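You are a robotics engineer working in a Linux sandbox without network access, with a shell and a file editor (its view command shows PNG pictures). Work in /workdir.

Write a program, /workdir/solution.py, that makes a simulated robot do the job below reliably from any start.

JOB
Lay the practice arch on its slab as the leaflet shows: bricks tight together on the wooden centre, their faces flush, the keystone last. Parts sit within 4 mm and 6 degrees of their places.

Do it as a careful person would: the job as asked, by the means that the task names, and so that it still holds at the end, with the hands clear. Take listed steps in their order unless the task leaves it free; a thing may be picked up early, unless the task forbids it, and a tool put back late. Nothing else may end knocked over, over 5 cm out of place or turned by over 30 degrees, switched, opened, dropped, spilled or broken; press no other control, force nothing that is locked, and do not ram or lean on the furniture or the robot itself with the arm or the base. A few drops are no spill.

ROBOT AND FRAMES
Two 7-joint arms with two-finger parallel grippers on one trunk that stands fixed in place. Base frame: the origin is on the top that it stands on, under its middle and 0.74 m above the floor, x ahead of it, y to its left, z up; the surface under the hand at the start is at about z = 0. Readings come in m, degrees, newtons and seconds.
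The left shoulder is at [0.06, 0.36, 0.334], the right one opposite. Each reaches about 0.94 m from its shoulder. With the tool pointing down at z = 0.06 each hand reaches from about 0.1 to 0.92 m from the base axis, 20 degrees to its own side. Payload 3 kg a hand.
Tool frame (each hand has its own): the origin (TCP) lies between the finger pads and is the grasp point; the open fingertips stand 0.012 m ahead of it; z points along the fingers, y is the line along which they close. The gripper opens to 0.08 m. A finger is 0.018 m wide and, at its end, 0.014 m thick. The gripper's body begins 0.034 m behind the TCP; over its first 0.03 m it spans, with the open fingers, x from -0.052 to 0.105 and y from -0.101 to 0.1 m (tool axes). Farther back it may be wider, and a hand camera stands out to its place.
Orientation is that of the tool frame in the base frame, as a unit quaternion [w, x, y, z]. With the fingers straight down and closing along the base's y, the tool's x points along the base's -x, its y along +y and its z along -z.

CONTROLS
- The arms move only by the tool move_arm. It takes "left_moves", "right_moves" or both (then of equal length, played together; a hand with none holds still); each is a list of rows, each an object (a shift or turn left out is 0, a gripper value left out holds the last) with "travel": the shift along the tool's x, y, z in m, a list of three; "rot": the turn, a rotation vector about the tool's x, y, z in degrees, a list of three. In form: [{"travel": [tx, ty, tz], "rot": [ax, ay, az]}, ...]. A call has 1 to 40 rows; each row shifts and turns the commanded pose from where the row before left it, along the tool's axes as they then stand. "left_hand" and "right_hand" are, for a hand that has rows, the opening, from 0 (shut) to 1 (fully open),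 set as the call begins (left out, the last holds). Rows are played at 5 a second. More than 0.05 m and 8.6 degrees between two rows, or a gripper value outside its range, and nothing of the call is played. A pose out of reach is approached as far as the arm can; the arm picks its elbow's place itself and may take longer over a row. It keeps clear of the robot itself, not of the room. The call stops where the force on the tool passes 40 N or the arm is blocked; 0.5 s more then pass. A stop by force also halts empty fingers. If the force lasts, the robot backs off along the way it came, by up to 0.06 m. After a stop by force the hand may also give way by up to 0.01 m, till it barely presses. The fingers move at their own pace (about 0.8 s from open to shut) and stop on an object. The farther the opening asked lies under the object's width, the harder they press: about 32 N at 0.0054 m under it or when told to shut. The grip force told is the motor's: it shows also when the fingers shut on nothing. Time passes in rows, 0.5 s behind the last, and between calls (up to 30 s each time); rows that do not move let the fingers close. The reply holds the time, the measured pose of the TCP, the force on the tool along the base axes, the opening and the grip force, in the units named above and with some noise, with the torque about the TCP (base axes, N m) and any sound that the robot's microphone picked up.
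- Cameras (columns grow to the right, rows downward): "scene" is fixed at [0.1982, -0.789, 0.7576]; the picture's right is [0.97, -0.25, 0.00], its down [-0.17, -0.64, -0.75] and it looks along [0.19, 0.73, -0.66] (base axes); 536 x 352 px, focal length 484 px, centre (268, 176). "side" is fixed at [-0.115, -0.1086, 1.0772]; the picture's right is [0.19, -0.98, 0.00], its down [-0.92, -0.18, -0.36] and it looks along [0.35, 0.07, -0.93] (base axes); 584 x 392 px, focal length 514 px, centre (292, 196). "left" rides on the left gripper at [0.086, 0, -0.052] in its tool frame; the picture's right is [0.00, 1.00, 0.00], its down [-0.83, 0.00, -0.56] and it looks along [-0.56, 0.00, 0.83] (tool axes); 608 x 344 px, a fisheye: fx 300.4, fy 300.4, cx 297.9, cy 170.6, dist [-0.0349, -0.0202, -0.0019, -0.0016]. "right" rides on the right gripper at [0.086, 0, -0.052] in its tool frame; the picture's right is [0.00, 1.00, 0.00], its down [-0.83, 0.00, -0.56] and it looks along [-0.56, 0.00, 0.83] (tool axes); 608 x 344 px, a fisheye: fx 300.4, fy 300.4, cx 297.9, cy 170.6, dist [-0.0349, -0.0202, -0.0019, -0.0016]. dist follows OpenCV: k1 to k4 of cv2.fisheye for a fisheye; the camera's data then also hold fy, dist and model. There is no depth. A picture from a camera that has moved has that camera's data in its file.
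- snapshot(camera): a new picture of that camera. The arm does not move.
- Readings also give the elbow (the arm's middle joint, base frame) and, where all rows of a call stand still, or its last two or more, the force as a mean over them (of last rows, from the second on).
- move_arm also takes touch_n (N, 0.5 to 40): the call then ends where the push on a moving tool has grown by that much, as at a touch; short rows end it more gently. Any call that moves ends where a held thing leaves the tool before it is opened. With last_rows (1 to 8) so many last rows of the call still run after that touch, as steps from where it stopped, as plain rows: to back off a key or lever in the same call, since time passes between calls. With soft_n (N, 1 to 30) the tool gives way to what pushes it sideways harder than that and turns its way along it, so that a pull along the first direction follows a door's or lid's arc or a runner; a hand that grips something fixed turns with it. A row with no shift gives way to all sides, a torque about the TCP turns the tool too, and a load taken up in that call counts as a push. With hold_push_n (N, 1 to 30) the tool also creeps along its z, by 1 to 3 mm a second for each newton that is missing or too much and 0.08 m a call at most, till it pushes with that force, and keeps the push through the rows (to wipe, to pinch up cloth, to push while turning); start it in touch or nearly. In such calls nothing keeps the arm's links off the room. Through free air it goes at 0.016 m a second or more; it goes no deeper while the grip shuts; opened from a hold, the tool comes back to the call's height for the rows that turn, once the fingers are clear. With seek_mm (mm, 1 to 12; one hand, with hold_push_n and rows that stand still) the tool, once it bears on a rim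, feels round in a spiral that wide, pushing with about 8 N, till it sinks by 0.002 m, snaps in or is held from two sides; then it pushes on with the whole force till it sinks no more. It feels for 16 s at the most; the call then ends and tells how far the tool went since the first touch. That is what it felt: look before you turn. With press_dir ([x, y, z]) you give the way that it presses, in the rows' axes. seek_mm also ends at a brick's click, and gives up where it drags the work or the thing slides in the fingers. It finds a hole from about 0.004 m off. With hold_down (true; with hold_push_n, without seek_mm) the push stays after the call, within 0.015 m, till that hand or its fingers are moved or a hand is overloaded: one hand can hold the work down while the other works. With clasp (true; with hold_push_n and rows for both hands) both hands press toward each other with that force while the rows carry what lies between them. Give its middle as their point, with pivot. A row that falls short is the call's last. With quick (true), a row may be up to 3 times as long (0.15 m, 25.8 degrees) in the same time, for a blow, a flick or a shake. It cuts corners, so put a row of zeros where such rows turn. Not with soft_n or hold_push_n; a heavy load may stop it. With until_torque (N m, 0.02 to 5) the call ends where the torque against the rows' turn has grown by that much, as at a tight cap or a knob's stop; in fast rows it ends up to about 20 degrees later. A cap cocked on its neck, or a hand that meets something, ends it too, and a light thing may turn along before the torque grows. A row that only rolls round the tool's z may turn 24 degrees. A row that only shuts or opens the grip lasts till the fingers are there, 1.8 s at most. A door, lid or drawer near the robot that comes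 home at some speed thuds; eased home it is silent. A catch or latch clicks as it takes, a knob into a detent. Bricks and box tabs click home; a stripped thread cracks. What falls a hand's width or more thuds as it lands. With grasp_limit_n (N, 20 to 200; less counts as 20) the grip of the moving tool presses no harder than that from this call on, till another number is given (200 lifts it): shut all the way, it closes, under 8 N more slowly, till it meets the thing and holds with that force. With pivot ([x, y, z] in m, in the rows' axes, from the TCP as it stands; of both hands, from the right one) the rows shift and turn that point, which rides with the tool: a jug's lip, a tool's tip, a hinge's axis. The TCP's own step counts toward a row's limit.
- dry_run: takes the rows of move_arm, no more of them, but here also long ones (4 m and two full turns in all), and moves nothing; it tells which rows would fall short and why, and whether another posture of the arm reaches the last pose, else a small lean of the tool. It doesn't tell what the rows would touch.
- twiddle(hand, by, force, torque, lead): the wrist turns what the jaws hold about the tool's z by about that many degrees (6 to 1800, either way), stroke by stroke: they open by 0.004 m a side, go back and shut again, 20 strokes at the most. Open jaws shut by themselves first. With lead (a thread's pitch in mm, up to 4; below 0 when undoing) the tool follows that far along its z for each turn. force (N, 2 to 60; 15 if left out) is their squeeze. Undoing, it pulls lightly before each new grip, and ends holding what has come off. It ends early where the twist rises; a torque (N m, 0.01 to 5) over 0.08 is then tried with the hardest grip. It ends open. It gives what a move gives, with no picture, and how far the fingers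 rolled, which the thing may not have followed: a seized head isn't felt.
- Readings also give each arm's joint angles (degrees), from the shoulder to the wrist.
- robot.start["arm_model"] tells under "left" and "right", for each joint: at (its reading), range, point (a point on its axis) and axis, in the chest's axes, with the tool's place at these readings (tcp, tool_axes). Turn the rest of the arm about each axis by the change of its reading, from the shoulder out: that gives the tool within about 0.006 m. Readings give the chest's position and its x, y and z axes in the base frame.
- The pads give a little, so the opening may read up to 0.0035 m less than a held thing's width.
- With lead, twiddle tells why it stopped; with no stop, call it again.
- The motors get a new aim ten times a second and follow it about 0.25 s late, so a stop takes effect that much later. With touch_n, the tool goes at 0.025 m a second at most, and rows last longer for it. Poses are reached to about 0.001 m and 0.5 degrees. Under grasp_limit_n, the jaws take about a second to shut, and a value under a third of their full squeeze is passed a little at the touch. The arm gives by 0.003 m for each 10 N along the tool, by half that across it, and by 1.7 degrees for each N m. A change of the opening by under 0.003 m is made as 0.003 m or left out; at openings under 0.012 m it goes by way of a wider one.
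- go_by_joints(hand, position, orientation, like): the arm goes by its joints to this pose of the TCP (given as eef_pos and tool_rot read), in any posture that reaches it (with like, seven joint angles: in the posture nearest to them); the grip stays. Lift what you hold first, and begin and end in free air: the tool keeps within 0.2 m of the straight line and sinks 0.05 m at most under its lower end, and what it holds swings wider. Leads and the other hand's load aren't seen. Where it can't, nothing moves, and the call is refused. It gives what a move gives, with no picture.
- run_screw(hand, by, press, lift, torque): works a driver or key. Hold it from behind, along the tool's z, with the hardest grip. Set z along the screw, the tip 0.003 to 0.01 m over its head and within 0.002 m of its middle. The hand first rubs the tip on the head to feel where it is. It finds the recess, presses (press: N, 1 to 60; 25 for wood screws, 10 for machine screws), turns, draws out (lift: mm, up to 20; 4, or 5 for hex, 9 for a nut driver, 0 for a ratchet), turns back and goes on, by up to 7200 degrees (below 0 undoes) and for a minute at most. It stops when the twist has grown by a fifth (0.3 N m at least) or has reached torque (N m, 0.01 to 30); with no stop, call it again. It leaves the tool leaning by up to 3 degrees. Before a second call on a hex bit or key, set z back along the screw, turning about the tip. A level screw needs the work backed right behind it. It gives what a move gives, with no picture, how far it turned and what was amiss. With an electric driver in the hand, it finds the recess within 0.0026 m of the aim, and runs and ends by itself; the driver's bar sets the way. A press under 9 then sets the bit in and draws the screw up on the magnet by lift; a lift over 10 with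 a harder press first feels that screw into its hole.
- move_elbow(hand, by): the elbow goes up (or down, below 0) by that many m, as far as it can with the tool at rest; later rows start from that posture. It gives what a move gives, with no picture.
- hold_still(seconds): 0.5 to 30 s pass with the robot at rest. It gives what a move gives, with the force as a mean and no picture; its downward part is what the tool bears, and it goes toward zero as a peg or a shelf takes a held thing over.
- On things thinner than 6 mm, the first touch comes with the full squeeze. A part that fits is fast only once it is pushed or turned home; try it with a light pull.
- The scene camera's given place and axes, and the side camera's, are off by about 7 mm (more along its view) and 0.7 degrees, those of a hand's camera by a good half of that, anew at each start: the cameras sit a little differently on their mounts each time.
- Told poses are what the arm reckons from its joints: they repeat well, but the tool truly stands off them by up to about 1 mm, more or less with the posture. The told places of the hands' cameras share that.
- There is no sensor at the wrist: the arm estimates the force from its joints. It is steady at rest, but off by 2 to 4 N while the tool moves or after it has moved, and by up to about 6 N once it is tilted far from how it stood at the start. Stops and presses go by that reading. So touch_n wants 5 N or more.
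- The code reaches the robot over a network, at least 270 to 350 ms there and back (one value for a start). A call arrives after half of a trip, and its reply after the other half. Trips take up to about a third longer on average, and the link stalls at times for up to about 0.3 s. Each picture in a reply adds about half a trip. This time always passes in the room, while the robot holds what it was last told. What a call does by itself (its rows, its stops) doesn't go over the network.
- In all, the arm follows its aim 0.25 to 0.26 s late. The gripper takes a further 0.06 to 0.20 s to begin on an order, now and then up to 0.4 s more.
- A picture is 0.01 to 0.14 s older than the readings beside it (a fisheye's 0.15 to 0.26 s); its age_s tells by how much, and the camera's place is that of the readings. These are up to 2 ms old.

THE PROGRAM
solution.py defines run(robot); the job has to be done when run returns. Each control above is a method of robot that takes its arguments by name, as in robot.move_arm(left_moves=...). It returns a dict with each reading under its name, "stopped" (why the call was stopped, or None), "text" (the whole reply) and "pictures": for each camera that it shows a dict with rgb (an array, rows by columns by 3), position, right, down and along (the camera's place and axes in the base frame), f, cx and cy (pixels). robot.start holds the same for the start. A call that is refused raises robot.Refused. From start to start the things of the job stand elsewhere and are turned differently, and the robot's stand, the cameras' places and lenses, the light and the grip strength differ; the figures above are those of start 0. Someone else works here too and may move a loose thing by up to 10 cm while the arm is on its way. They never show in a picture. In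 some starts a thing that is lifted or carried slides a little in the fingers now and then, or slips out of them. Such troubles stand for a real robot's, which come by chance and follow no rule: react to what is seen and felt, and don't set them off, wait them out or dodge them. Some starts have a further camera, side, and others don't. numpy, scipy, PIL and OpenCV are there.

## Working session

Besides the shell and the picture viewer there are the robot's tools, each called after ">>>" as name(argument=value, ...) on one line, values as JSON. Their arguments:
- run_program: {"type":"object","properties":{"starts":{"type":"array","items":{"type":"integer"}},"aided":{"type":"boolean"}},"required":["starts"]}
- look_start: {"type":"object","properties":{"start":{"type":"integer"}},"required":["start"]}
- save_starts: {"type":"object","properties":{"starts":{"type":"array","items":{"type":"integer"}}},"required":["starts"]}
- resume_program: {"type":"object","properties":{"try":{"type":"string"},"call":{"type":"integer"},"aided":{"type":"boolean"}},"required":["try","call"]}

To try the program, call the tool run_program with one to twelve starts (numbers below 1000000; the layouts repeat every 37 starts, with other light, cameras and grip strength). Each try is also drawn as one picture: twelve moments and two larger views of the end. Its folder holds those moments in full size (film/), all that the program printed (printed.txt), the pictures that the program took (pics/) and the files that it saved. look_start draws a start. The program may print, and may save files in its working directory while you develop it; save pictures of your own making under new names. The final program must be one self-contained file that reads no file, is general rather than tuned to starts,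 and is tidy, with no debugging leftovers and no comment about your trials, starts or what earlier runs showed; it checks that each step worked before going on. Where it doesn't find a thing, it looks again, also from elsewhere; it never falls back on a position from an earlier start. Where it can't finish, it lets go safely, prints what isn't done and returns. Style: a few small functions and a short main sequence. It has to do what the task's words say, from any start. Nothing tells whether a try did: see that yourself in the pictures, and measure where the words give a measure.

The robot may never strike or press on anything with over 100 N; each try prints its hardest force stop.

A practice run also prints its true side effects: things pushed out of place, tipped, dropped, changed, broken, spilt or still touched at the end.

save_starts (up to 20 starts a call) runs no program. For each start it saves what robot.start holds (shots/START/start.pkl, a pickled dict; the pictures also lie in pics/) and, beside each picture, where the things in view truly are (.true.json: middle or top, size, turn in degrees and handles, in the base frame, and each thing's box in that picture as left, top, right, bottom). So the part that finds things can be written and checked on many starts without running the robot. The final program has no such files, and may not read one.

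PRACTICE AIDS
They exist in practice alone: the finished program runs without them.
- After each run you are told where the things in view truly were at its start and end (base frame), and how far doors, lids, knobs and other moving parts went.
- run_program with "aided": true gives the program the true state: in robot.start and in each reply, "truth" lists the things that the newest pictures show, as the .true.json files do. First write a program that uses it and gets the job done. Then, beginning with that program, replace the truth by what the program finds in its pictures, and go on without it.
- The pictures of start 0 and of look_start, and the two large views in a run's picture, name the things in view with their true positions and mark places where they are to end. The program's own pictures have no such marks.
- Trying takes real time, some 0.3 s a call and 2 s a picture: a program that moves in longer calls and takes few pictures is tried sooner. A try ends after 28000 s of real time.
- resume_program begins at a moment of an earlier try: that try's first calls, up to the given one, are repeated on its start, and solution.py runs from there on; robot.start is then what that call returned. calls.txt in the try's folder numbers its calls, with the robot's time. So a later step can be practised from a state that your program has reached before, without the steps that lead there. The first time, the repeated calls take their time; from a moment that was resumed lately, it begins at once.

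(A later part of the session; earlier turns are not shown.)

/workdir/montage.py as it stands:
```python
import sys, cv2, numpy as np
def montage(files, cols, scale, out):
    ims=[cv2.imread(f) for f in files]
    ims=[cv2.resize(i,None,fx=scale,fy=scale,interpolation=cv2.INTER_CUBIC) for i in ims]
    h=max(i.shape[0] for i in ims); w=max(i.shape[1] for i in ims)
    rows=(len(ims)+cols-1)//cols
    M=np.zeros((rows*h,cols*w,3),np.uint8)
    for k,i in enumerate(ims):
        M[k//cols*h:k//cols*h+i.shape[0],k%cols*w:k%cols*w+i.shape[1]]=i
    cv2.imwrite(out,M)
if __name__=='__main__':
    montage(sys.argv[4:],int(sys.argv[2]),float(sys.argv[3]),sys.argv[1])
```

View /workdir/v/a.png

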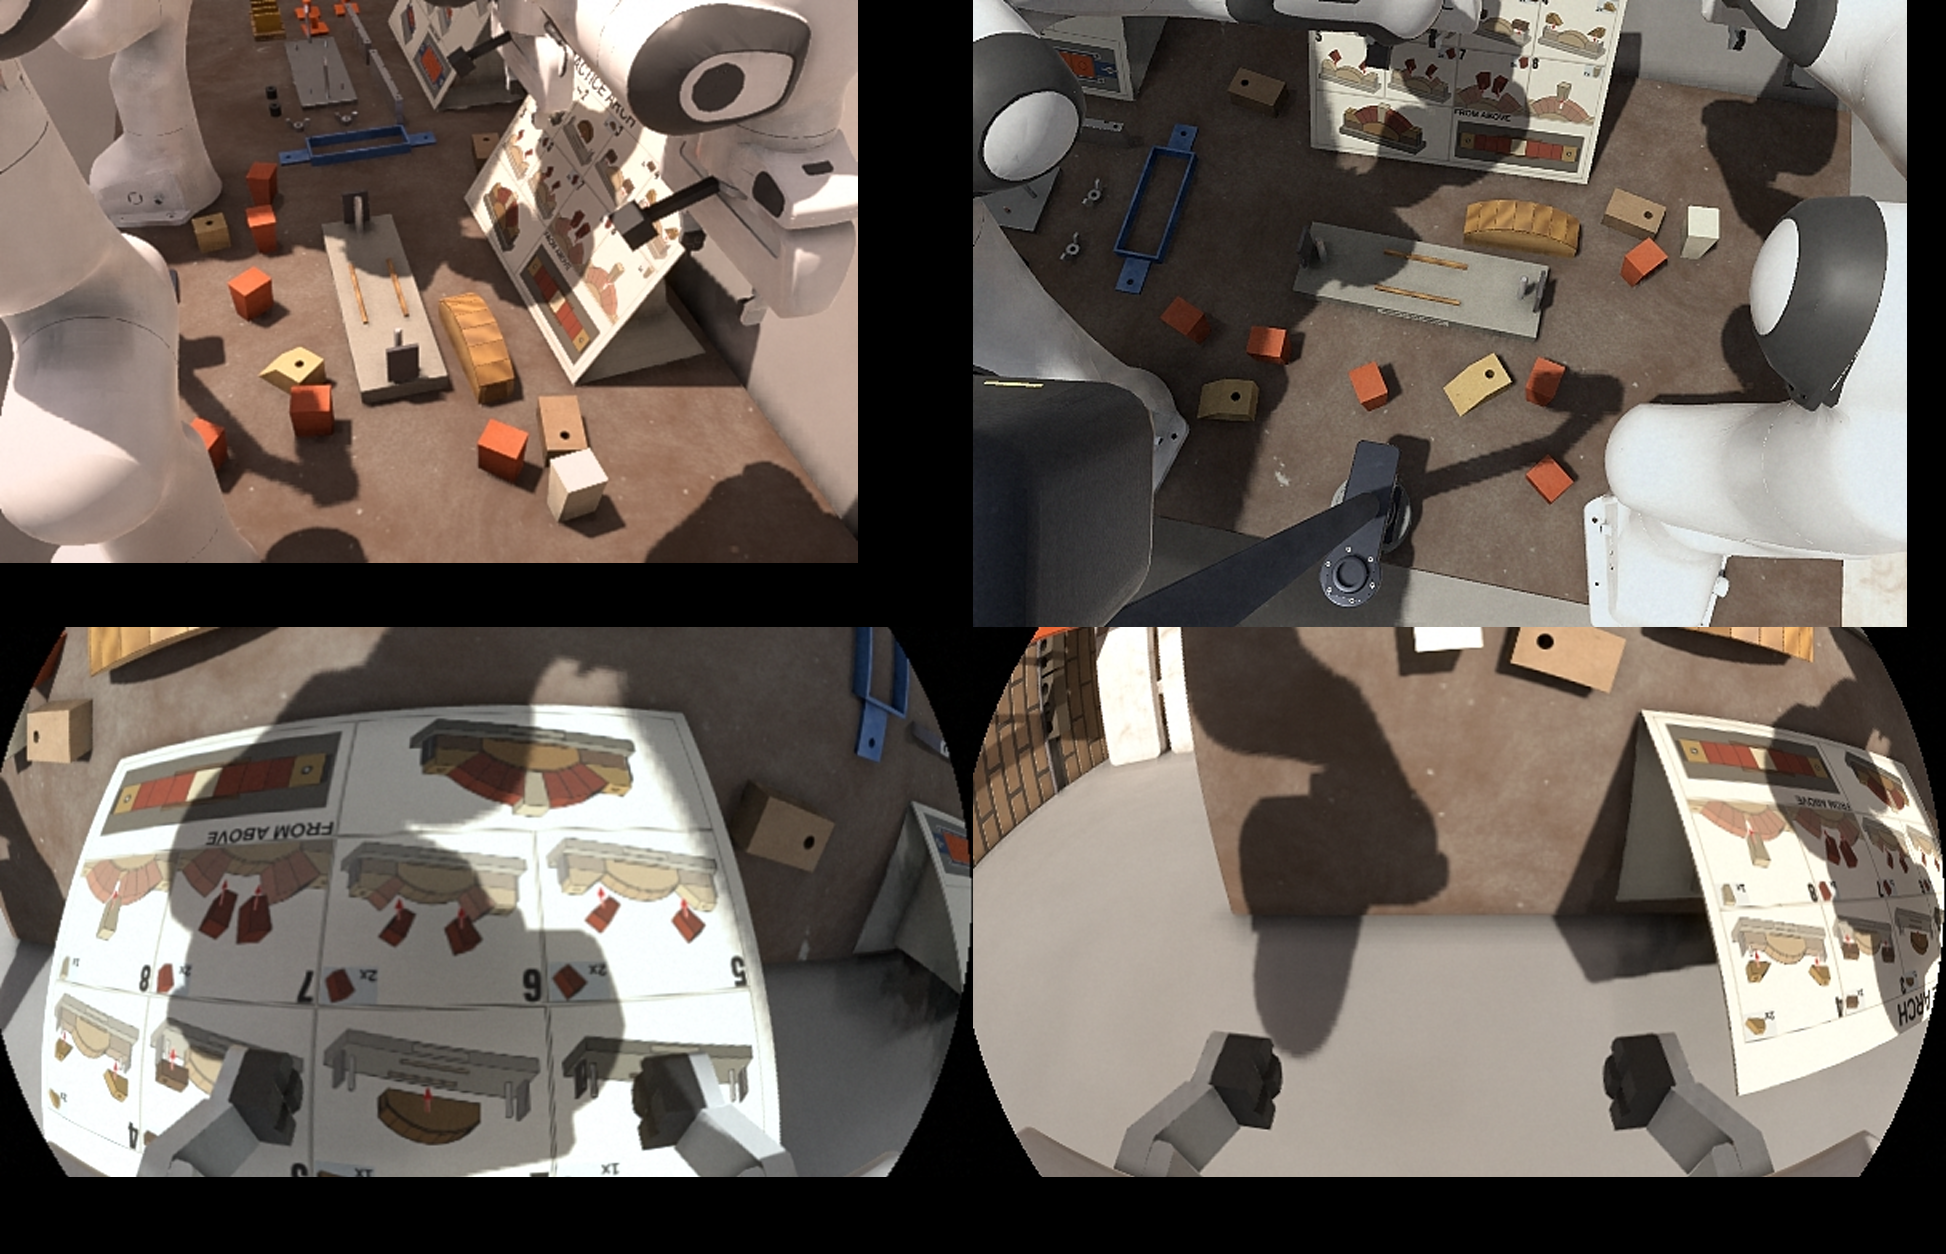

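View /workdir/v/b.png

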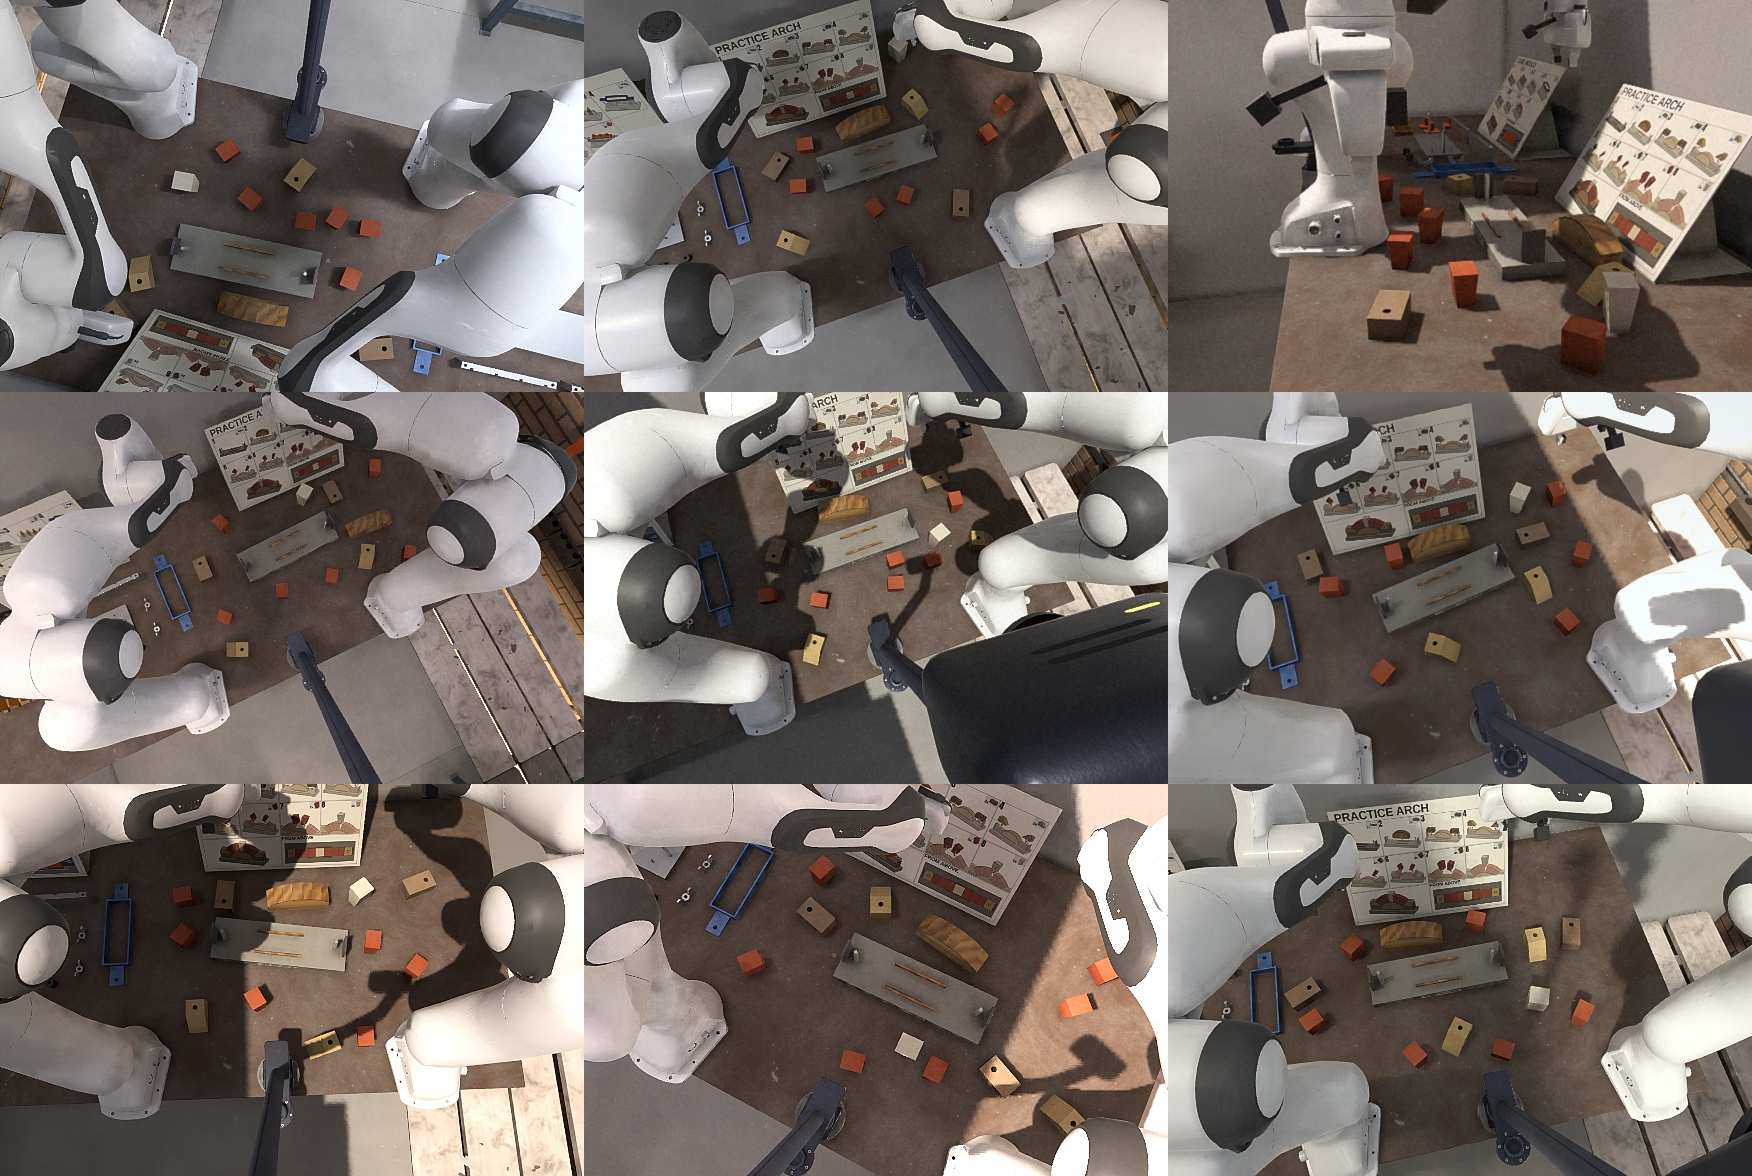

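```bash
cd /workdir; cat > truthlib.py <<'E'
import json,glob,numpy as np
def truth(s):
    T={}
    for f in glob.glob(f'shots/{s}/pics/*.true.json'):
        for t in json.load(open(f))['things']:
            T[(t['name'],tuple(t['centre']))]=t
    return list(T.values())
E
python3 - <<'E'
import cv2,numpy as np,pickle
from truthlib import truth
col={'arch slab':(150,150,150),'arch centre':(0,140,255),'pier brick':(80,120,160),'skewback':(0,220,220),'arch brick':(0,0,220),'keystone':(255,255,255),'leaflet':(0,160,0)}
tiles=[]
for s in range(37):
    im=np.zeros((230,400,3),np.uint8)+30
    P=lambda x,y:(int(170-y*230),int(200-x*230))
    for t in truth(s):
        c=np.array(t['centre'][:2]);a=np.radians(t['yaw']);u=np.array([np.cos(a),np.sin(a)]);v=np.array([-u[1],u[0]])
        pts=[P(*(c+i*u*t['size'][0]/2+j*v*t['size'][1]/2)) for i,j in((1,1),(1,-1),(-1,-1),(-1,1))]
        cv2.polylines(im,[np.array(pts)],True,col.get(t['name'],(255,100,0)),1)
    for y in(.36,-.36): cv2.circle(im,P(.06,y),16,(200,200,200))
    cv2.circle(im,P(0,0),4,(200,200,200))
    cv2.putText(im,str(s),(5,15),0,.5,(255,255,255))
    cv2.rectangle(im,(0,0),(399,229),(90,90,90))
    tiles.append(im)
    d=pickle.load(open(f'shots/{s}/start.pkl','rb'))
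    print(s,d['left_eef_pos'],d['right_eef_pos'],{c:(p['rgb'].shape[:2],p['f'],np.round(p['position'],2).tolist()) for c,p in d['pictures'].items() if c in('scene','side')},d['pictures']['left']['rgb'].shape,d['pictures']['left']['f'],d['pictures']['left'].get('model'), d['arm_model']['left']['point'][0])
tiles+=[tiles[0]*0]*3
cv2.imwrite('v/a.png',np.vstack([np.hstack(tiles[i*5:i*5+5]) for i in range(8)]))
E
python3 montage.py v/b.png 3 1 shots/{1,2,3,4,5,6,7,13,17,23,27,32}/pics/000_scene.png
```

```text
0 [0.555, 0.0748, 0.252] [0.5594, -0.3683, 0.327] {'scene': ((352, 536), 483.6, [0.2, -0.79, 0.76]), 'side': ((392, 584), 514.3, [-0.12, -0.11, 1.08])} (344, 608, 3) 300.4 fisheye [0.06, 0.36, 0.0]
1 [0.5854, 0.1698, 0.2837] [0.5147, -0.2818, 0.2828] {'scene': ((352, 536), 245.8, [-0.1, 0.01, 0.88]), 'side': ((392, 584), 473.0, [0.32, 0.05, 1.15])} (344, 608, 3) 300.4 fisheye [0.06, 0.36, 0.0]
2 [0.5115, 0.2787, 0.2831] [0.5071, -0.228, 0.3128] {'scene': ((352, 536), 437.7, [0.34, -0.73, 0.9]), 'side': ((392, 584), 377.0, [0.03, 0.07, 1.1])} (344, 608, 3) 300.4 fisheye [0.06, 0.36, 0.0]
3 [0.5967, -0.1025, 0.3071] [0.0687, -0.7797, 0.2608] {'scene': ((352, 536), 388.9, [0.55, -1.04, 0.9]), 'side': ((392, 584), 538.5, [0.05, -1.37, 0.42])} (344, 608, 3) 300.4 fisheye [0.06, 0.36, 0.0]
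4 [0.5799, 0.1508, 0.252] [0.5671, -0.2563, 0.3548] {'scene': ((352, 536), 389.3, [0.45, -0.71, 0.92]), 'side': ((392, 584), 323.6, [0.06, 0.01, 1.11])} (344, 608, 3) 300.4 fisheye [0.06, 0.36, 0.0]
5 [0.5316, 0.0782, 0.3142] [0.4588, -0.3206, 0.3017] {'scene': ((352, 536), 387.3, [0.34, 0.62, 0.73]), 'side': ((392, 584), 353.5, [-0.09, 0.06, 1.04])} (344, 608, 3) 300.4 fisheye [0.06, 0.36, 0.0]
6 [0.5404, 0.1456, 0.2722] [0.4413, -0.3475, 0.3404] {'scene': ((352, 536), 455.5, [0.21, -0.79, 0.71]), 'side': ((392, 584), 436.2, [-0.08, 0.1, 1.03])} (344, 608, 3) 300.4 fisheye [0.06, 0.36, 0.0]
7 [0.569, 0.11, 0.2534] [0.6062, -0.3139, 0.2901] {'scene': ((352, 536), 426.1, [0.44, 0.6, 0.74]), 'side': ((392, 584), 419.6, [-0.0, -0.04, 1.05])} (344, 608, 3) 300.4 fisheye [0.06, 0.36, 0.0]
8 [0.5469, 0.1192, 0.2499] [0.5735, -0.2994, 0.31] {'scene': ((352, 536), 386.3, [0.19, -0.74, 0.85]), 'side': ((392, 584), 508.9, [0.09, -0.09, 1.1])} (344, 608, 3) 300.4 fisheye [0.06, 0.36, 0.0]
9 [0.4761, 0.2914, 0.2947] [0.5466, -0.1642, 0.3073] {'scene': ((352, 536), 410.6, [0.14, 0.83, 0.68]), 'side': ((392, 584), 436.4, [-0.08, 0.11, 1.04])} (344, 608, 3) 300.4 fisheye [0.06, 0.36, 0.0]
10 [0.5582, 0.0093, 0.2996] [0.5335, -0.4027, 0.3185] {'scene': ((352, 536), 448.9, [0.31, -0.71, 0.83]), 'side': ((392, 584), 420.0, [0.08, -0.13, 1.09])} (344, 608, 3) 300.4 fisheye [0.06, 0.36, 0.0]
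11 [0.5007, 0.2725, 0.2842] [0.5173, -0.2627, 0.3527] {'scene': ((352, 536), 483.6, [0.26, -1.17, 0.83]), 'side': ((392, 584), 423.2, [-0.01, -0.11, 1.1])} (344, 608, 3) 300.4 fisheye [0.06, 0.36, 0.0]
12 [0.5562, 0.0997, 0.3537] [0.5006, -0.3475, 0.314] {'scene': ((352, 536), 483.6, [0.37, 0.56, 0.85]), 'side': ((392, 584), 471.4, [-0.01, -0.11, 1.07])} (344, 608, 3) 300.4 fisheye [0.06, 0.36, 0.0]
13 [0.552, 0.1791, 0.2841] [0.4569, -0.2616, 0.3072] {'scene': ((352, 536), 432.2, [-0.04, 0.09, 1.09]), 'side': ((392, 584), 538.5, [0.58, 0.04, 1.43])} (344, 608, 3) 300.4 fisheye [0.06, 0.36, 0.0]
14 [0.6593, 0.1268, 0.2609] [0.5035, -0.3005, 0.3186] {'scene': ((352, 536), 483.6, [0.13, -0.67, 0.84]), 'side': ((392, 584), 435.4, [0.08, 0.03, 1.08])} (344, 608, 3) 300.4 fisheye [0.06, 0.36, 0.0]
15 [0.5386, 0.1632, 0.3042] [0.4872, -0.2367, 0.3007] {'scene': ((352, 536), 483.6, [0.29, -0.96, 0.98]), 'side': ((392, 584), 474.3, [-0.01, -0.2, 1.01])} (344, 608, 3) 300.4 fisheye [0.06, 0.36, 0.0]
16 [0.5288, 0.2317, 0.3095] [0.6616, -0.207, 0.2712] {'scene': ((352, 536), 206.5, [-0.1, -0.01, 0.88]), 'side': ((392, 584), 419.8, [0.25, -0.13, 1.04])} (344, 608, 3) 300.4 fisheye [0.06, 0.36, 0.0]
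17 [0.5064, 0.4241, 0.2957] [0.6427, -0.0206, 0.3042] {'scene': ((352, 536), 439.6, [0.38, 0.75, 0.79]), 'side': ((392, 584), 332.8, [-0.01, 0.17, 1.09])} (344, 608, 3) 300.4 fisheye [0.06, 0.36, 0.0]
18 [0.5848, 0.0402, 0.2908] [0.4916, -0.3147, 0.306] {'scene': ((352, 536), 409.8, [0.46, 0.53, 0.83]), 'side': ((392, 584), 388.9, [0.04, 0.05, 1.05])} (344, 608, 3) 300.4 fisheye [0.06, 0.36, 0.0]
19 [0.6084, 0.0976, 0.3381] [0.4069, -0.3321, 0.3112] {'scene': ((352, 536), 463.2, [0.25, 0.73, 0.69]), 'side': ((392, 584), 379.0, [-0.04, 0.03, 1.08])} (344, 608, 3) 300.4 fisheye [0.06, 0.36, 0.0]
20 [0.5618, -0.055, 0.3139] [0.4166, -0.4946, 0.2977] {'scene': ((352, 536), 420.0, [-0.25, 0.29, 0.76]), 'side': ((392, 584), 538.5, [-0.05, 0.13, 1.37])} (344, 608, 3) 300.4 fisheye [0.06, 0.36, 0.0]
21 [0.4935, 0.1808, 0.2923] [0.5267, -0.2491, 0.2507] {'scene': ((352, 536), 419.3, [0.25, 0.67, 0.76]), 'side': ((392, 584), 512.5, [-0.07, -0.16, 1.0])} (344, 608, 3) 300.4 fisheye [0.06, 0.36, 0.0]
22 [0.4988, 0.4502, 0.2887] [0.4851, 0.0045, 0.3249] {'scene': ((352, 536), 483.6, [0.39, -0.99, 0.81]), 'side': ((392, 584), 538.5, [-0.07, 0.0, 1.11])} (344, 608, 3) 300.4 fisheye [0.06, 0.36, 0.0]
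23 [0.5546, -0.0055, 0.3182] [0.068, -0.7803, 0.284] {'scene': ((352, 536), 338.1, [0.59, -0.97, 0.96]), 'side': ((392, 584), 538.5, [-0.46, -1.46, 1.4])} (344, 608, 3) 300.4 fisheye [0.06, 0.36, 0.0]
24 [0.6305, 0.1913, 0.2536] [0.5573, -0.3096, 0.2915] {'scene': ((352, 536), 483.6, [0.39, 0.96, 1.02]), 'side': ((392, 584), 391.9, [0.08, -0.05, 1.15])} (344, 608, 3) 300.4 fisheye [0.06, 0.36, 0.0]
25 [0.64, -0.0315, 0.2691] [0.3479, -0.4249, 0.3171] {'scene': ((352, 536), 403.4, [-0.0, 0.25, 0.88]), 'side': ((392, 584), 487.0, [0.56, -0.0, 1.0])} (344, 608, 3) 300.4 fisheye [0.06, 0.36, 0.0]
26 [0.6161, 0.1133, 0.3416] [0.5539, -0.3808, 0.3069] {'scene': ((352, 536), 400.9, [0.15, 0.7, 0.62]), 'side': ((392, 584), 376.8, [0.04, -0.08, 1.06])} (344, 608, 3) 300.4 fisheye [0.06, 0.36, 0.0]
27 [0.5999, -0.0113, 0.2928] [0.4092, -0.5088, 0.3562] {'scene': ((352, 536), 425.8, [0.22, -1.13, 0.76]), 'side': ((392, 584), 454.7, [0.08, -0.03, 1.06])} (344, 608, 3) 300.4 fisheye [0.06, 0.36, 0.0]
28 [0.5529, 0.087, 0.3323] [0.4836, -0.3968, 0.3475] {'scene': ((352, 536), 448.2, [0.12, 0.73, 0.73]), 'side': ((392, 584), 388.4, [-0.1, 0.12, 1.05])} (344, 608, 3) 300.4 fisheye [0.06, 0.36, 0.0]
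29 [0.6399, 0.1542, 0.2911] [0.5105, -0.3937, 0.2907] {'scene': ((352, 536), 483.6, [-0.22, 0.35, 0.84]), 'side': ((392, 584), 446.6, [0.02, -0.17, 1.1])} (344, 608, 3) 300.4 fisheye [0.06, 0.36, 0.0]
30 [0.6213, 0.3068, 0.349] [0.5169, -0.1173, 0.35] {'scene': ((352, 536), 414.9, [0.27, 0.75, 0.78]), 'side': ((392, 584), 368.0, [-0.02, 0.11, 1.1])} (344, 608, 3) 300.4 fisheye [0.06, 0.36, 0.0]
31 [0.5822, 0.1167, 0.352] [0.5675, -0.3658, 0.3307] {'scene': ((352, 536), 445.7, [0.53, 0.67, 0.71]), 'side': ((392, 584), 524.5, [0.04, -0.07, 1.1])} (344, 608, 3) 300.4 fisheye [0.06, 0.36, 0.0]
32 [0.5096, 0.3176, 0.2538] [0.5557, -0.0876, 0.3076] {'scene': ((352, 536), 460.4, [0.22, 0.69, 0.69]), 'side': ((392, 584), 502.6, [0.08, 0.06, 1.08])} (344, 608, 3) 300.4 fisheye [0.06, 0.36, 0.0]
33 [0.5379, -0.0379, 0.3182] [0.3719, -0.4745, 0.2654] {'scene': ((352, 536), 470.2, [-0.26, 0.38, 0.81]), 'side': ((392, 584), 396.2, [0.08, -0.12, 1.13])} (344, 608, 3) 300.4 fisheye [0.06, 0.36, 0.0]
34 [0.6465, 0.2622, 0.2865] [0.6244, -0.2754, 0.2714] {'scene': ((352, 536), 407.0, [0.42, -0.72, 0.85]), 'side': ((392, 584), 369.9, [-0.07, 0.15, 1.07])} (344, 608, 3) 300.4 fisheye [0.06, 0.36, 0.0]
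35 [0.5904, 0.3393, 0.2795] [0.5655, -0.1733, 0.3494] {'scene': ((352, 536), 483.6, [0.41, -1.04, 0.82]), 'side': ((392, 584), 538.5, [-0.11, -0.08, 1.38])} (344, 608, 3) 300.4 fisheye [0.06, 0.36, 0.0]
36 [0.5282, 0.4148, 0.3275] [0.5938, -0.0512, 0.3079] {'scene': ((352, 536), 419.7, [0.53, -0.7, 0.62]), 'side': ((392, 584), 510.8, [0.08, -0.02, 1.07])} (344, 608, 3) 300.4 fisheye [0.06, 0.36, 0.0]
```

View /workdir/v/a.png

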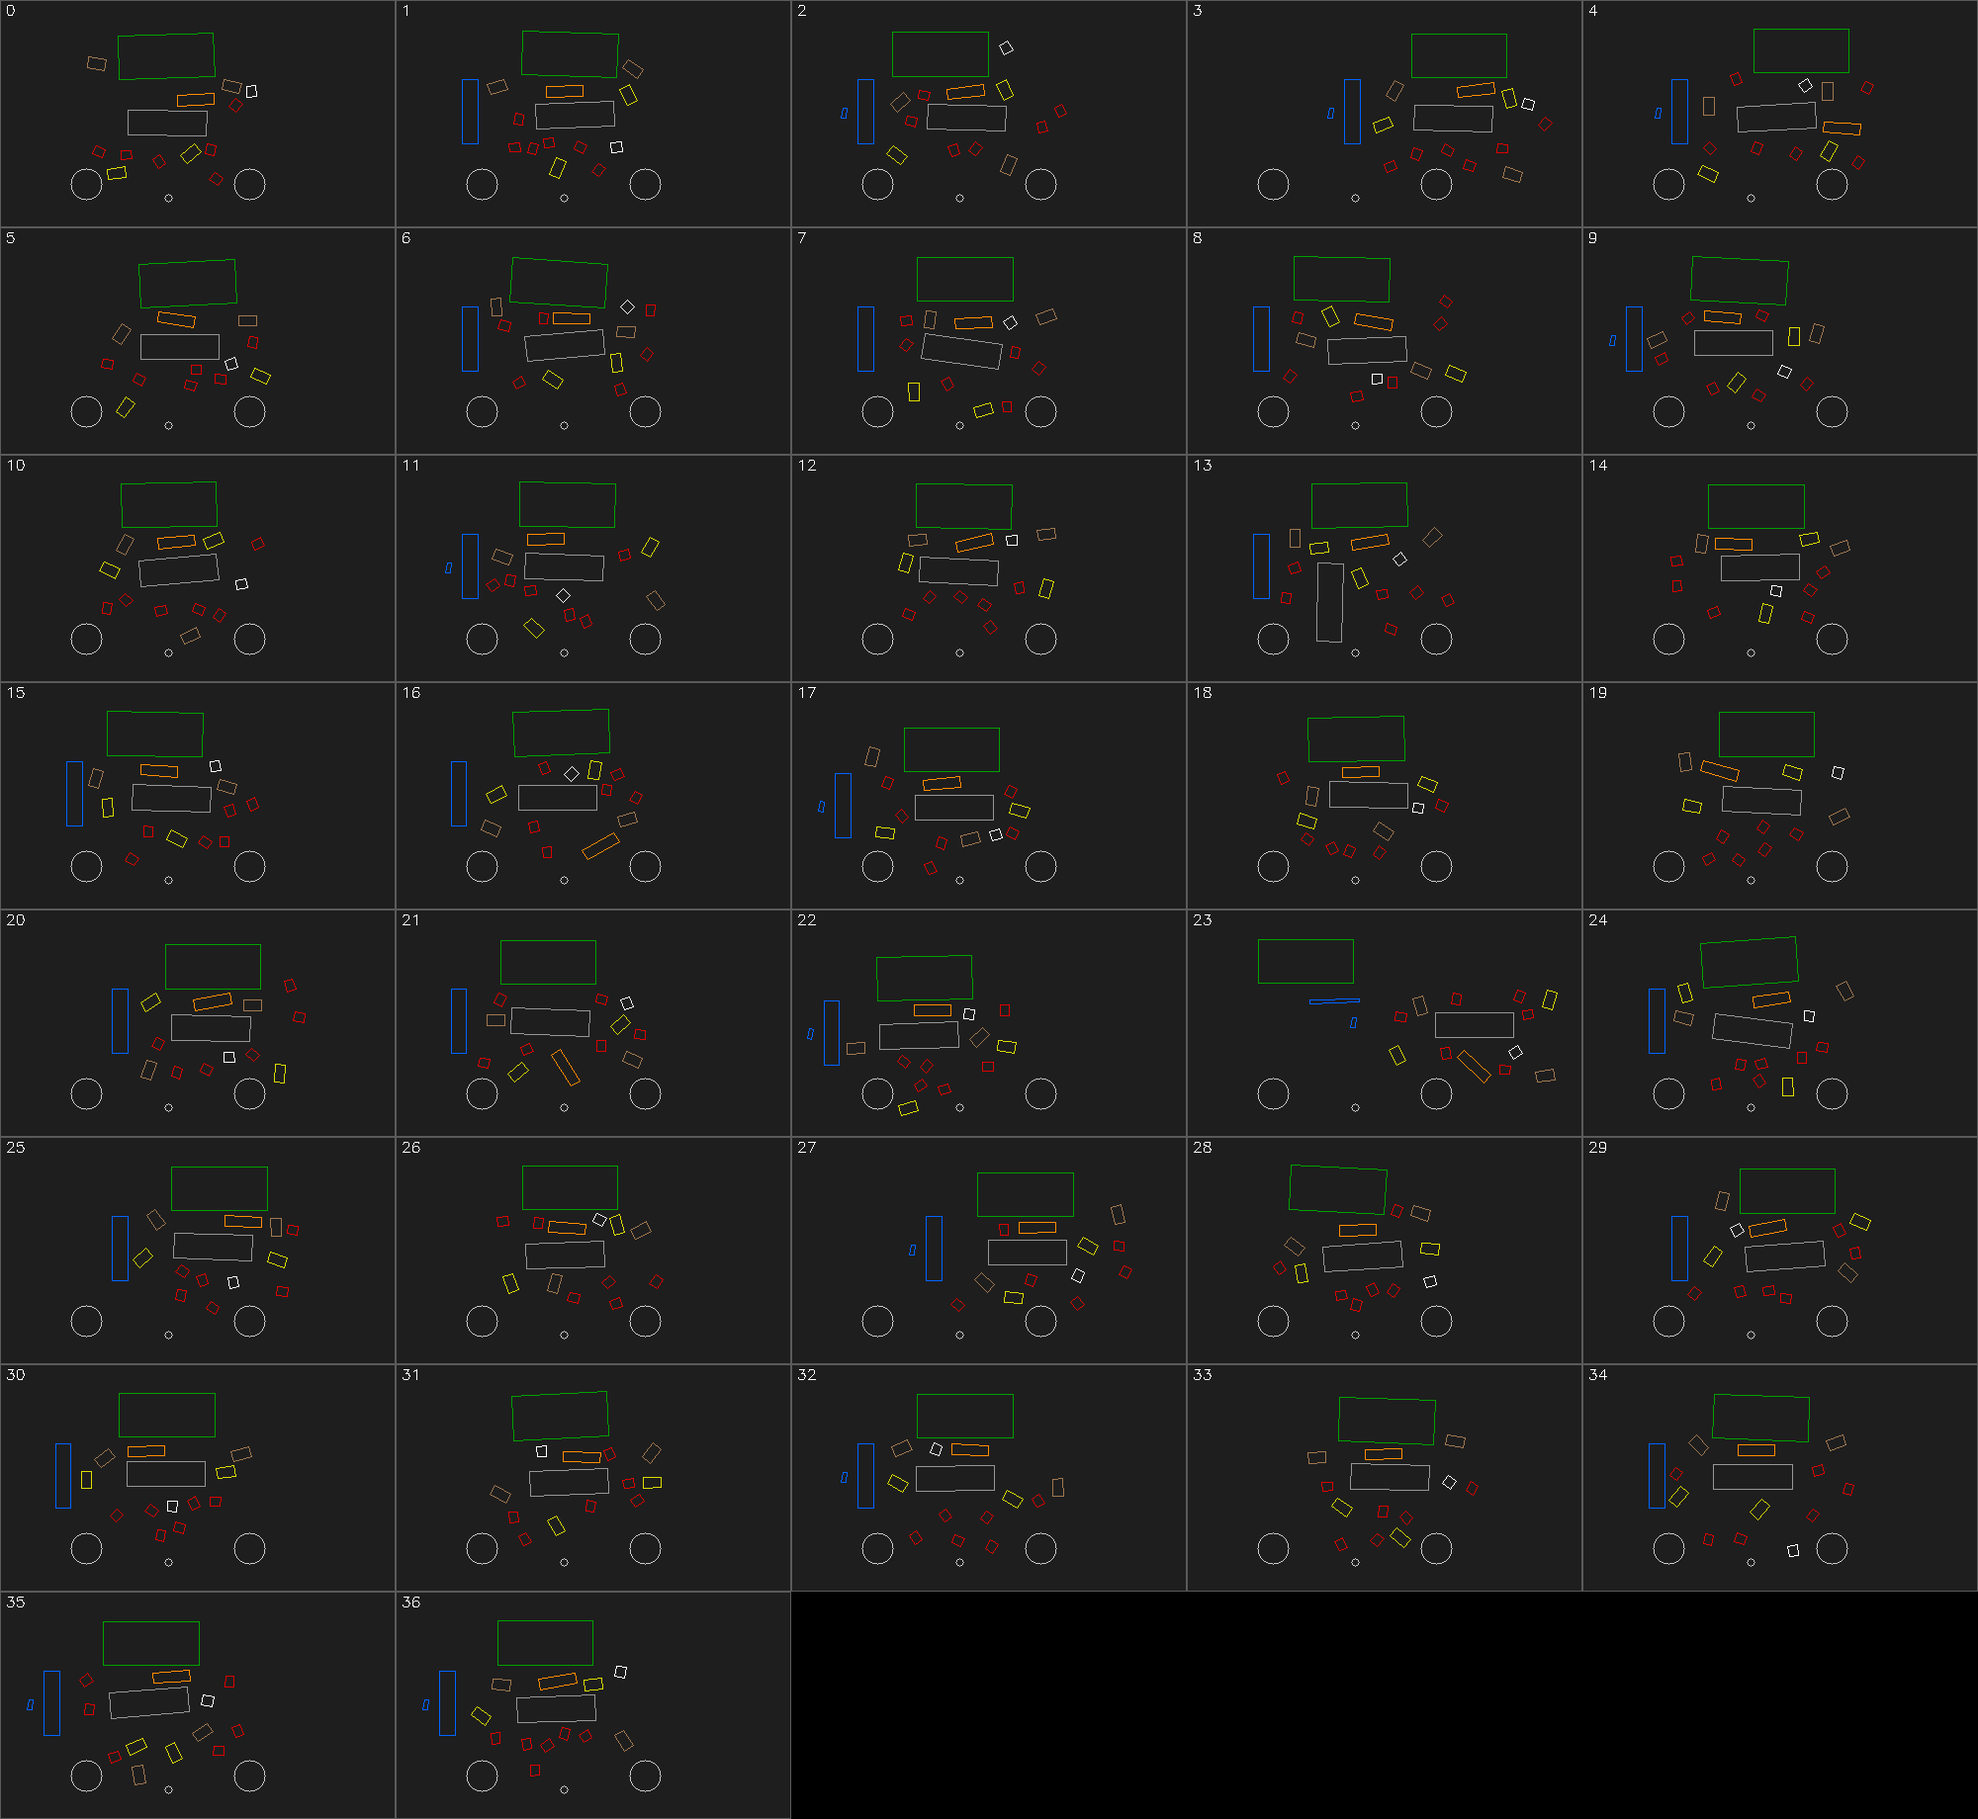

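View /workdir/v/b.png

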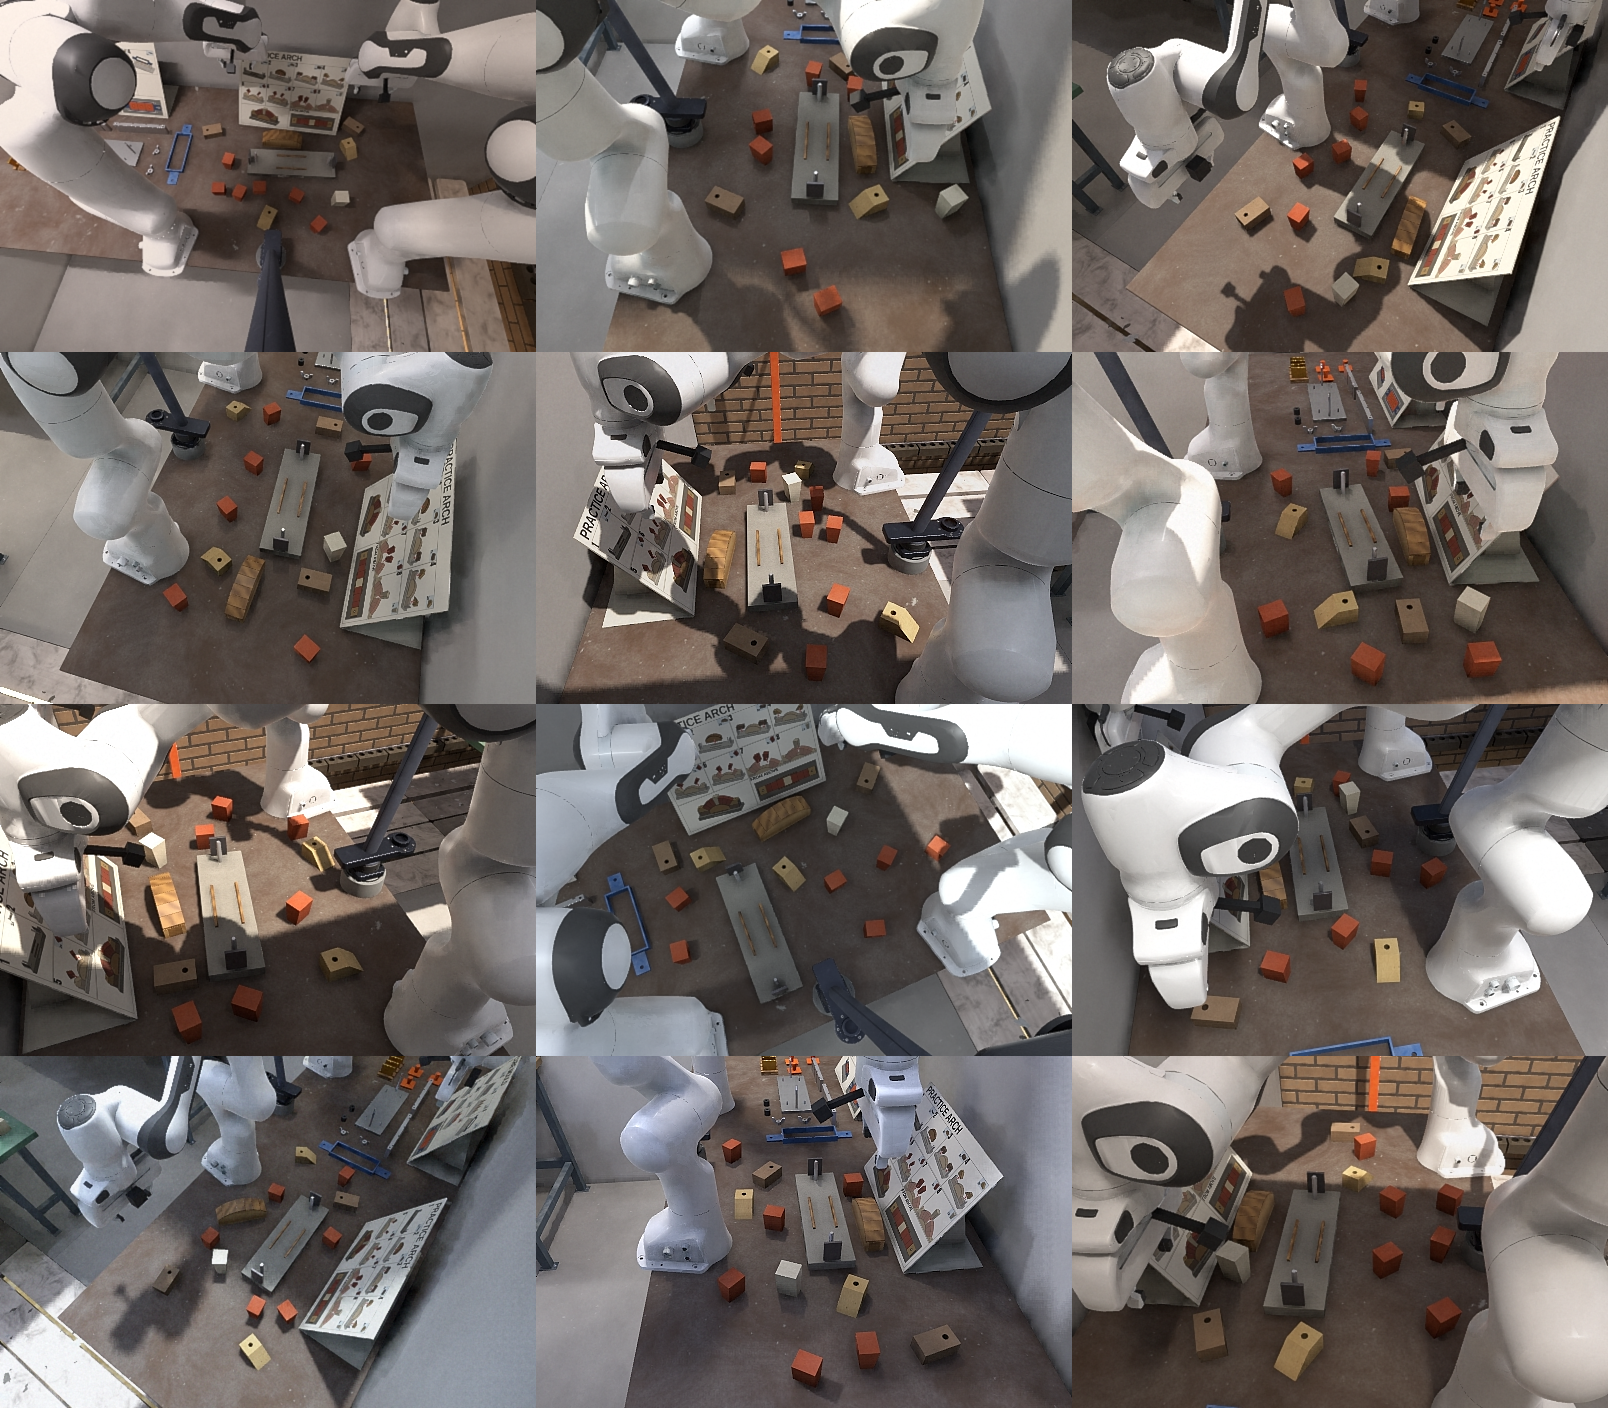

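```bash
cd /workdir; cat > base_explore.py <<'E'
import numpy as np, pickle, time, cv2
from scipy.spatial.transform import Rotation as Rot
def pose(r,h):
    q=r[h+'_tool_rot']; return np.array(r[h+'_eef_pos'],float), Rot.from_quat([q[1],q[2],q[3],q[0]]).as_matrix()
def rows_to(p0,R0,p1,R1,step=.04,turn=7.5):
    rv=Rot.from_matrix(R0.T@R1).as_rotvec()
    n=int(max(1,np.ceil(np.linalg.norm(p1-p0)/step),np.ceil(np.degrees(np.linalg.norm(rv))/turn)))
    rows=[];R=R0
    for i in range(n):
        rows.append({'travel':(R.T@(p1-p0)/n).tolist(),'rot':np.degrees(rv/n).tolist()})
        R=R@Rot.from_rotvec(rv/n).as_matrix()
    return rows
DOWN=np.diag([-1.,1,-1])
def down(yaw,pitch=0):
    return Rot.from_euler('z',yaw,degrees=True).as_matrix()@DOWN@Rot.from_euler('y',pitch,degrees=True).as_matrix()
class B:
    def __init__(s,robot): s.robot=robot; s.r=robot.start; s.n=0; s.log=[]
    def go(s,h,p,R,**k):
        p0,R0=pose(s.r,h); rows=rows_to(p0,R0,np.array(p,float),R)
        for i in range(0,len(rows),40):
            t=time.time()
            s.r=s.robot.move_arm(**{h+'_moves':rows[i:i+40]},**k)
        p2,R2=pose(s.r,h)
        print('go',h,np.round(p,3),'err',np.round((p2-p)*1000,1),round(np.degrees(Rot.from_matrix(R2.T@R).magnitude()),2),s.r['stopped'],s.r['time'],list(s.r.get('pictures',{})),round(time.time()-t,2),s.r[h+'_joint angles'])
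    def look(s,h,cam,tgt,yaw):
        # camera at cam looking at tgt; yaw = heading when looking straight down
        cam=np.array(cam,float); a=np.array(tgt)-cam; a/=np.linalg.norm(a)
        y=np.array([-np.sin(np.radians(yaw)),np.cos(np.radians(yaw)),0]); y-=a*(a@y); y/=np.linalg.norm(y)
        C=np.column_stack([y,np.cross(a,y),a])
        T=np.array([[0,1,0],[-.829,0,-.559],[-.559,0,.829]]).T
        R=Rot.from_matrix(C@T.T).as_matrix()
        s.go(h,cam-R@np.array([.086,0,-.052]),R)
        return s.snap(h)
    def snap(s,h):
        t=time.time()
        r=s.robot.snapshot(camera=h)
        s.log.append(r); print('snap',len(s.log)-1,round(time.time()-t,2),r.get('time'))
        return r
    def save(s): pickle.dump(s.log,open('log.pkl','wb'))
E
cat base_explore.py > solution.py; cat >> solution.py <<'E'
def run(robot):
    b=B(robot)
    print([a for a in dir(robot) if not a.startswith('_')])
    print(robot.start.get('truth'))
    b.go('left',[.45,.07,.33],down(0))
    print(b.r['text'])
    n=np.array([-.8,0,.6])
    for y,z in((0.007,.14),(.11,.2),(-.1,.2),(-.1,.09),(.11,.09)):
        c=np.array([.525+z*.72,y,z])
        r=b.look('left',c+n*(.26 if y==0.007 else .17),c,0)
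    print(r['text'], list(r))
    b.go('left',[.40,.1,.28],down(0))
    for y in (.15,0,-.14):
        b.look('left',[.32,y,.24],[.33,y,0],0)
    b.look('left',[.22,0,.2],[.33,0,0.02],0)
    b.look('left',[.22,.15,.17],[.33,.15,0.04],0)
    b.save()
    print(robot.dry_run(left_moves=[{'travel':[0,-.5,0]},{'travel':[0,-.5,0]}]))
E
```

```text
(no output)
```

>>> run_program(starts=[0], aided=true)

```text
start 0: the program ran to its end; ended at 26 s after 23 calls; force stops 0; side effects: none; picture: runs/004_start0/film.png
truly, at the start (base frame, m): arch slab middle [0.328, 0.003, 0.045], turned -91.0 degrees; arch centre middle [0.43, -0.122, 0.034], turned -87.0 degrees; pier brick middle [0.589, 0.314, 0.017], turned 80.0 degrees; skewback middle [0.108, 0.225, 0.019], turned -83.0 degrees; pier brick middle [0.489, -0.279, 0.017], turned -103.0 degrees; skewback middle [0.193, -0.101, 0.019], turned -49.0 degrees; arch brick middle [0.159, 0.039, 0.028], turned -56.0 degrees; arch brick middle [0.188, 0.183, 0.028], turned 3.0 degrees; arch brick middle [0.201, 0.303, 0.028], turned 158.0 degrees; arch brick middle [0.21, -0.187, 0.028], turned 78.0 degrees; arch brick middle [0.408, -0.298, 0.028], turned 49.0 degrees; arch brick middle [0.082, -0.211, 0.028], turned 142.0 degrees; keystone middle [0.467, -0.367, 0.036], turned 94.0 degrees; leaflet middle [0.622, 0.007, 0.133], turned -88.0 degrees
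truly, at the end (base frame, m): arch slab middle [0.328, 0.003, 0.045], turned -91.0 degrees; arch centre middle [0.43, -0.122, 0.034], turned -87.0 degrees; pier brick middle [0.589, 0.314, 0.017], turned 80.0 degrees; skewback middle [0.108, 0.225, 0.019], turned -83.0 degrees; pier brick middle [0.489, -0.279, 0.017], turned -103.0 degrees; skewback middle [0.193, -0.101, 0.019], turned -49.0 degrees; arch brick middle [0.159, 0.039, 0.028], turned -56.0 degrees; arch brick middle [0.188, 0.183, 0.028], turned 3.0 degrees; arch brick middle [0.201, 0.303, 0.028], turned 158.0 degrees; arch brick middle [0.21, -0.187, 0.028], turned 78.0 degrees; arch brick middle [0.408, -0.298, 0.028], turned 49.0 degrees; arch brick middle [0.082, -0.211, 0.028], turned 142.0 degrees; keystone middle [0.467, -0.367, 0.036], turned 94.0 degrees; filling collar middle [0.377, 0.41, 0.01], turned 0.0 degrees; leaflet middle [0.622, 0.007, 0.133], turned -88.0 degrees; wing nut middle [0.282, 0.505, 0.012], turned -10.0 degrees
y 0.438 m and 0.0 degrees; no clear posture reaches the last pose from here)', 'left hand would fall short': 'row 2 (row 2: the arm is stretched; short by 0.438 m and 0.0 degrees; no clear posture reaches the last pose from here)', 'truth': [{'name': 'arch slab', 'centre': [0.328, 0.003, 0.045], 'size': [0.344, 0.11, 0.089], 'yaw': -91.0, 'tilt': 0, 'foot_top_z': [0.0, 0.089]}, {'name': 'arch centre', 'centre': [0.43, -0.122, 0.034], 'size': [0.161, 0.046, 0.067], 'yaw': -87.0, 'tilt': 0, 'foot_top_z': [0.0, 0.067]}, {'name': 'pier brick', 'centre': [0.589, 0.314, 0.017], 'size': [0.078, 0.046, 0.034], 'yaw': 80.0, 'tilt': 0, 'foot_top_z': [0.0, 0.034]}, {'name': 'skewback', 'centre': [0.108, 0.225, 0.019], 'size': [0.078, 0.046, 0.039], 'yaw': -83.0, 'tilt':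 0, 'foot_top_z': [0.0, 0.039]}, {'name': 'pier brick', 'centre': [0.489, -0.279, 0.017], 'size': [0.078, 0.046, 0.034], 'yaw': -103.0, 'tilt': 0, 'foot_top_z': [0.0, 0.034]}, {'name': 'skewback', 'centre': [0.193, -0.101, 0.019], 'size': [0.078, 0.046, 0.039], 'yaw': -49.0, 'tilt': 0, 'foot_top_z': [0.0, 0.039]}, {'name': 'arch brick', 'centre': [0.159, 0.039, 0.028], 'size': [0.038, 0.046, 0.055], 'yaw': -56.0, 'tilt': 0, 'foot_top_z': [0.0, 0.055]}, {'name': 'arch brick', 'centre': [0.188, 0.183, 0.028], 'size': [0.038, 0.046, 0.055], 'yaw': 3.0, 'tilt': 0, 'foot_top_z': [0.0, 0.055]}, {'name': 'arch brick', 'centre': [0.201, 0.303, 0.028], 'size': [0.038, 0.046, 0.055], 'yaw': 158.0, 'tilt': 0, 'foot_top_z': [0.0, 0.055]}, {'name': 'arch brick', 'centre': [0.21, -0.187, 0.028], 'size': [0.038, 0.046, 0.055], 'yaw': 78.0, 'tilt': 0, 'foot_top_z': [0.0, 0.055]}, {'name': 'arch brick', 'centre': [0.408, -0.298, 0.028], 'size': [0.038, 0.046, 0.055], 'yaw': 49.0, 'tilt': 0, 'foot_top_z': [0.0, 0.055]}, {'name': 'arch brick', 'centre': [0.082, -0.211, 0.028], 'size': [0.038, 0.046, 0.055], 'yaw': 142.0, 'tilt': 0, 'foot_top_z': [0.0, 0.055]}, {'name': 'keystone', 'centre': [0.467, -0.367, 0.036], 'size': [0.042, 0.046, 0.071], 'yaw': 94.0, 'tilt': 0, 'foot_top_z': [0.0, 0.071]}, {'name': 'filling collar', 'centre': [0.377, 0.41, 0.01], 'size': [0.282, 0.067, 0.02], 'yaw': 0.0, 'tilt': 0, 'foot_top_z': [0.0, 0.02]}, {'name': 'leaflet', 'centre': [0.622, 0.007, 0.133], 'size': [0.42, 0.193, 0.265], 'yaw': -88.0, 'tilt': 0, 'foot_top_z': [0.0, 0.265]}, {'name': 'wing nut', 'centre': [0.282, 0.505, 0.012], 'size': [0.044, 0.018, 0.024], 'yaw': -10.0, 'tilt': 0, 'foot_top_z': [0.0, 0.024]}], 'pictures': {}}
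```

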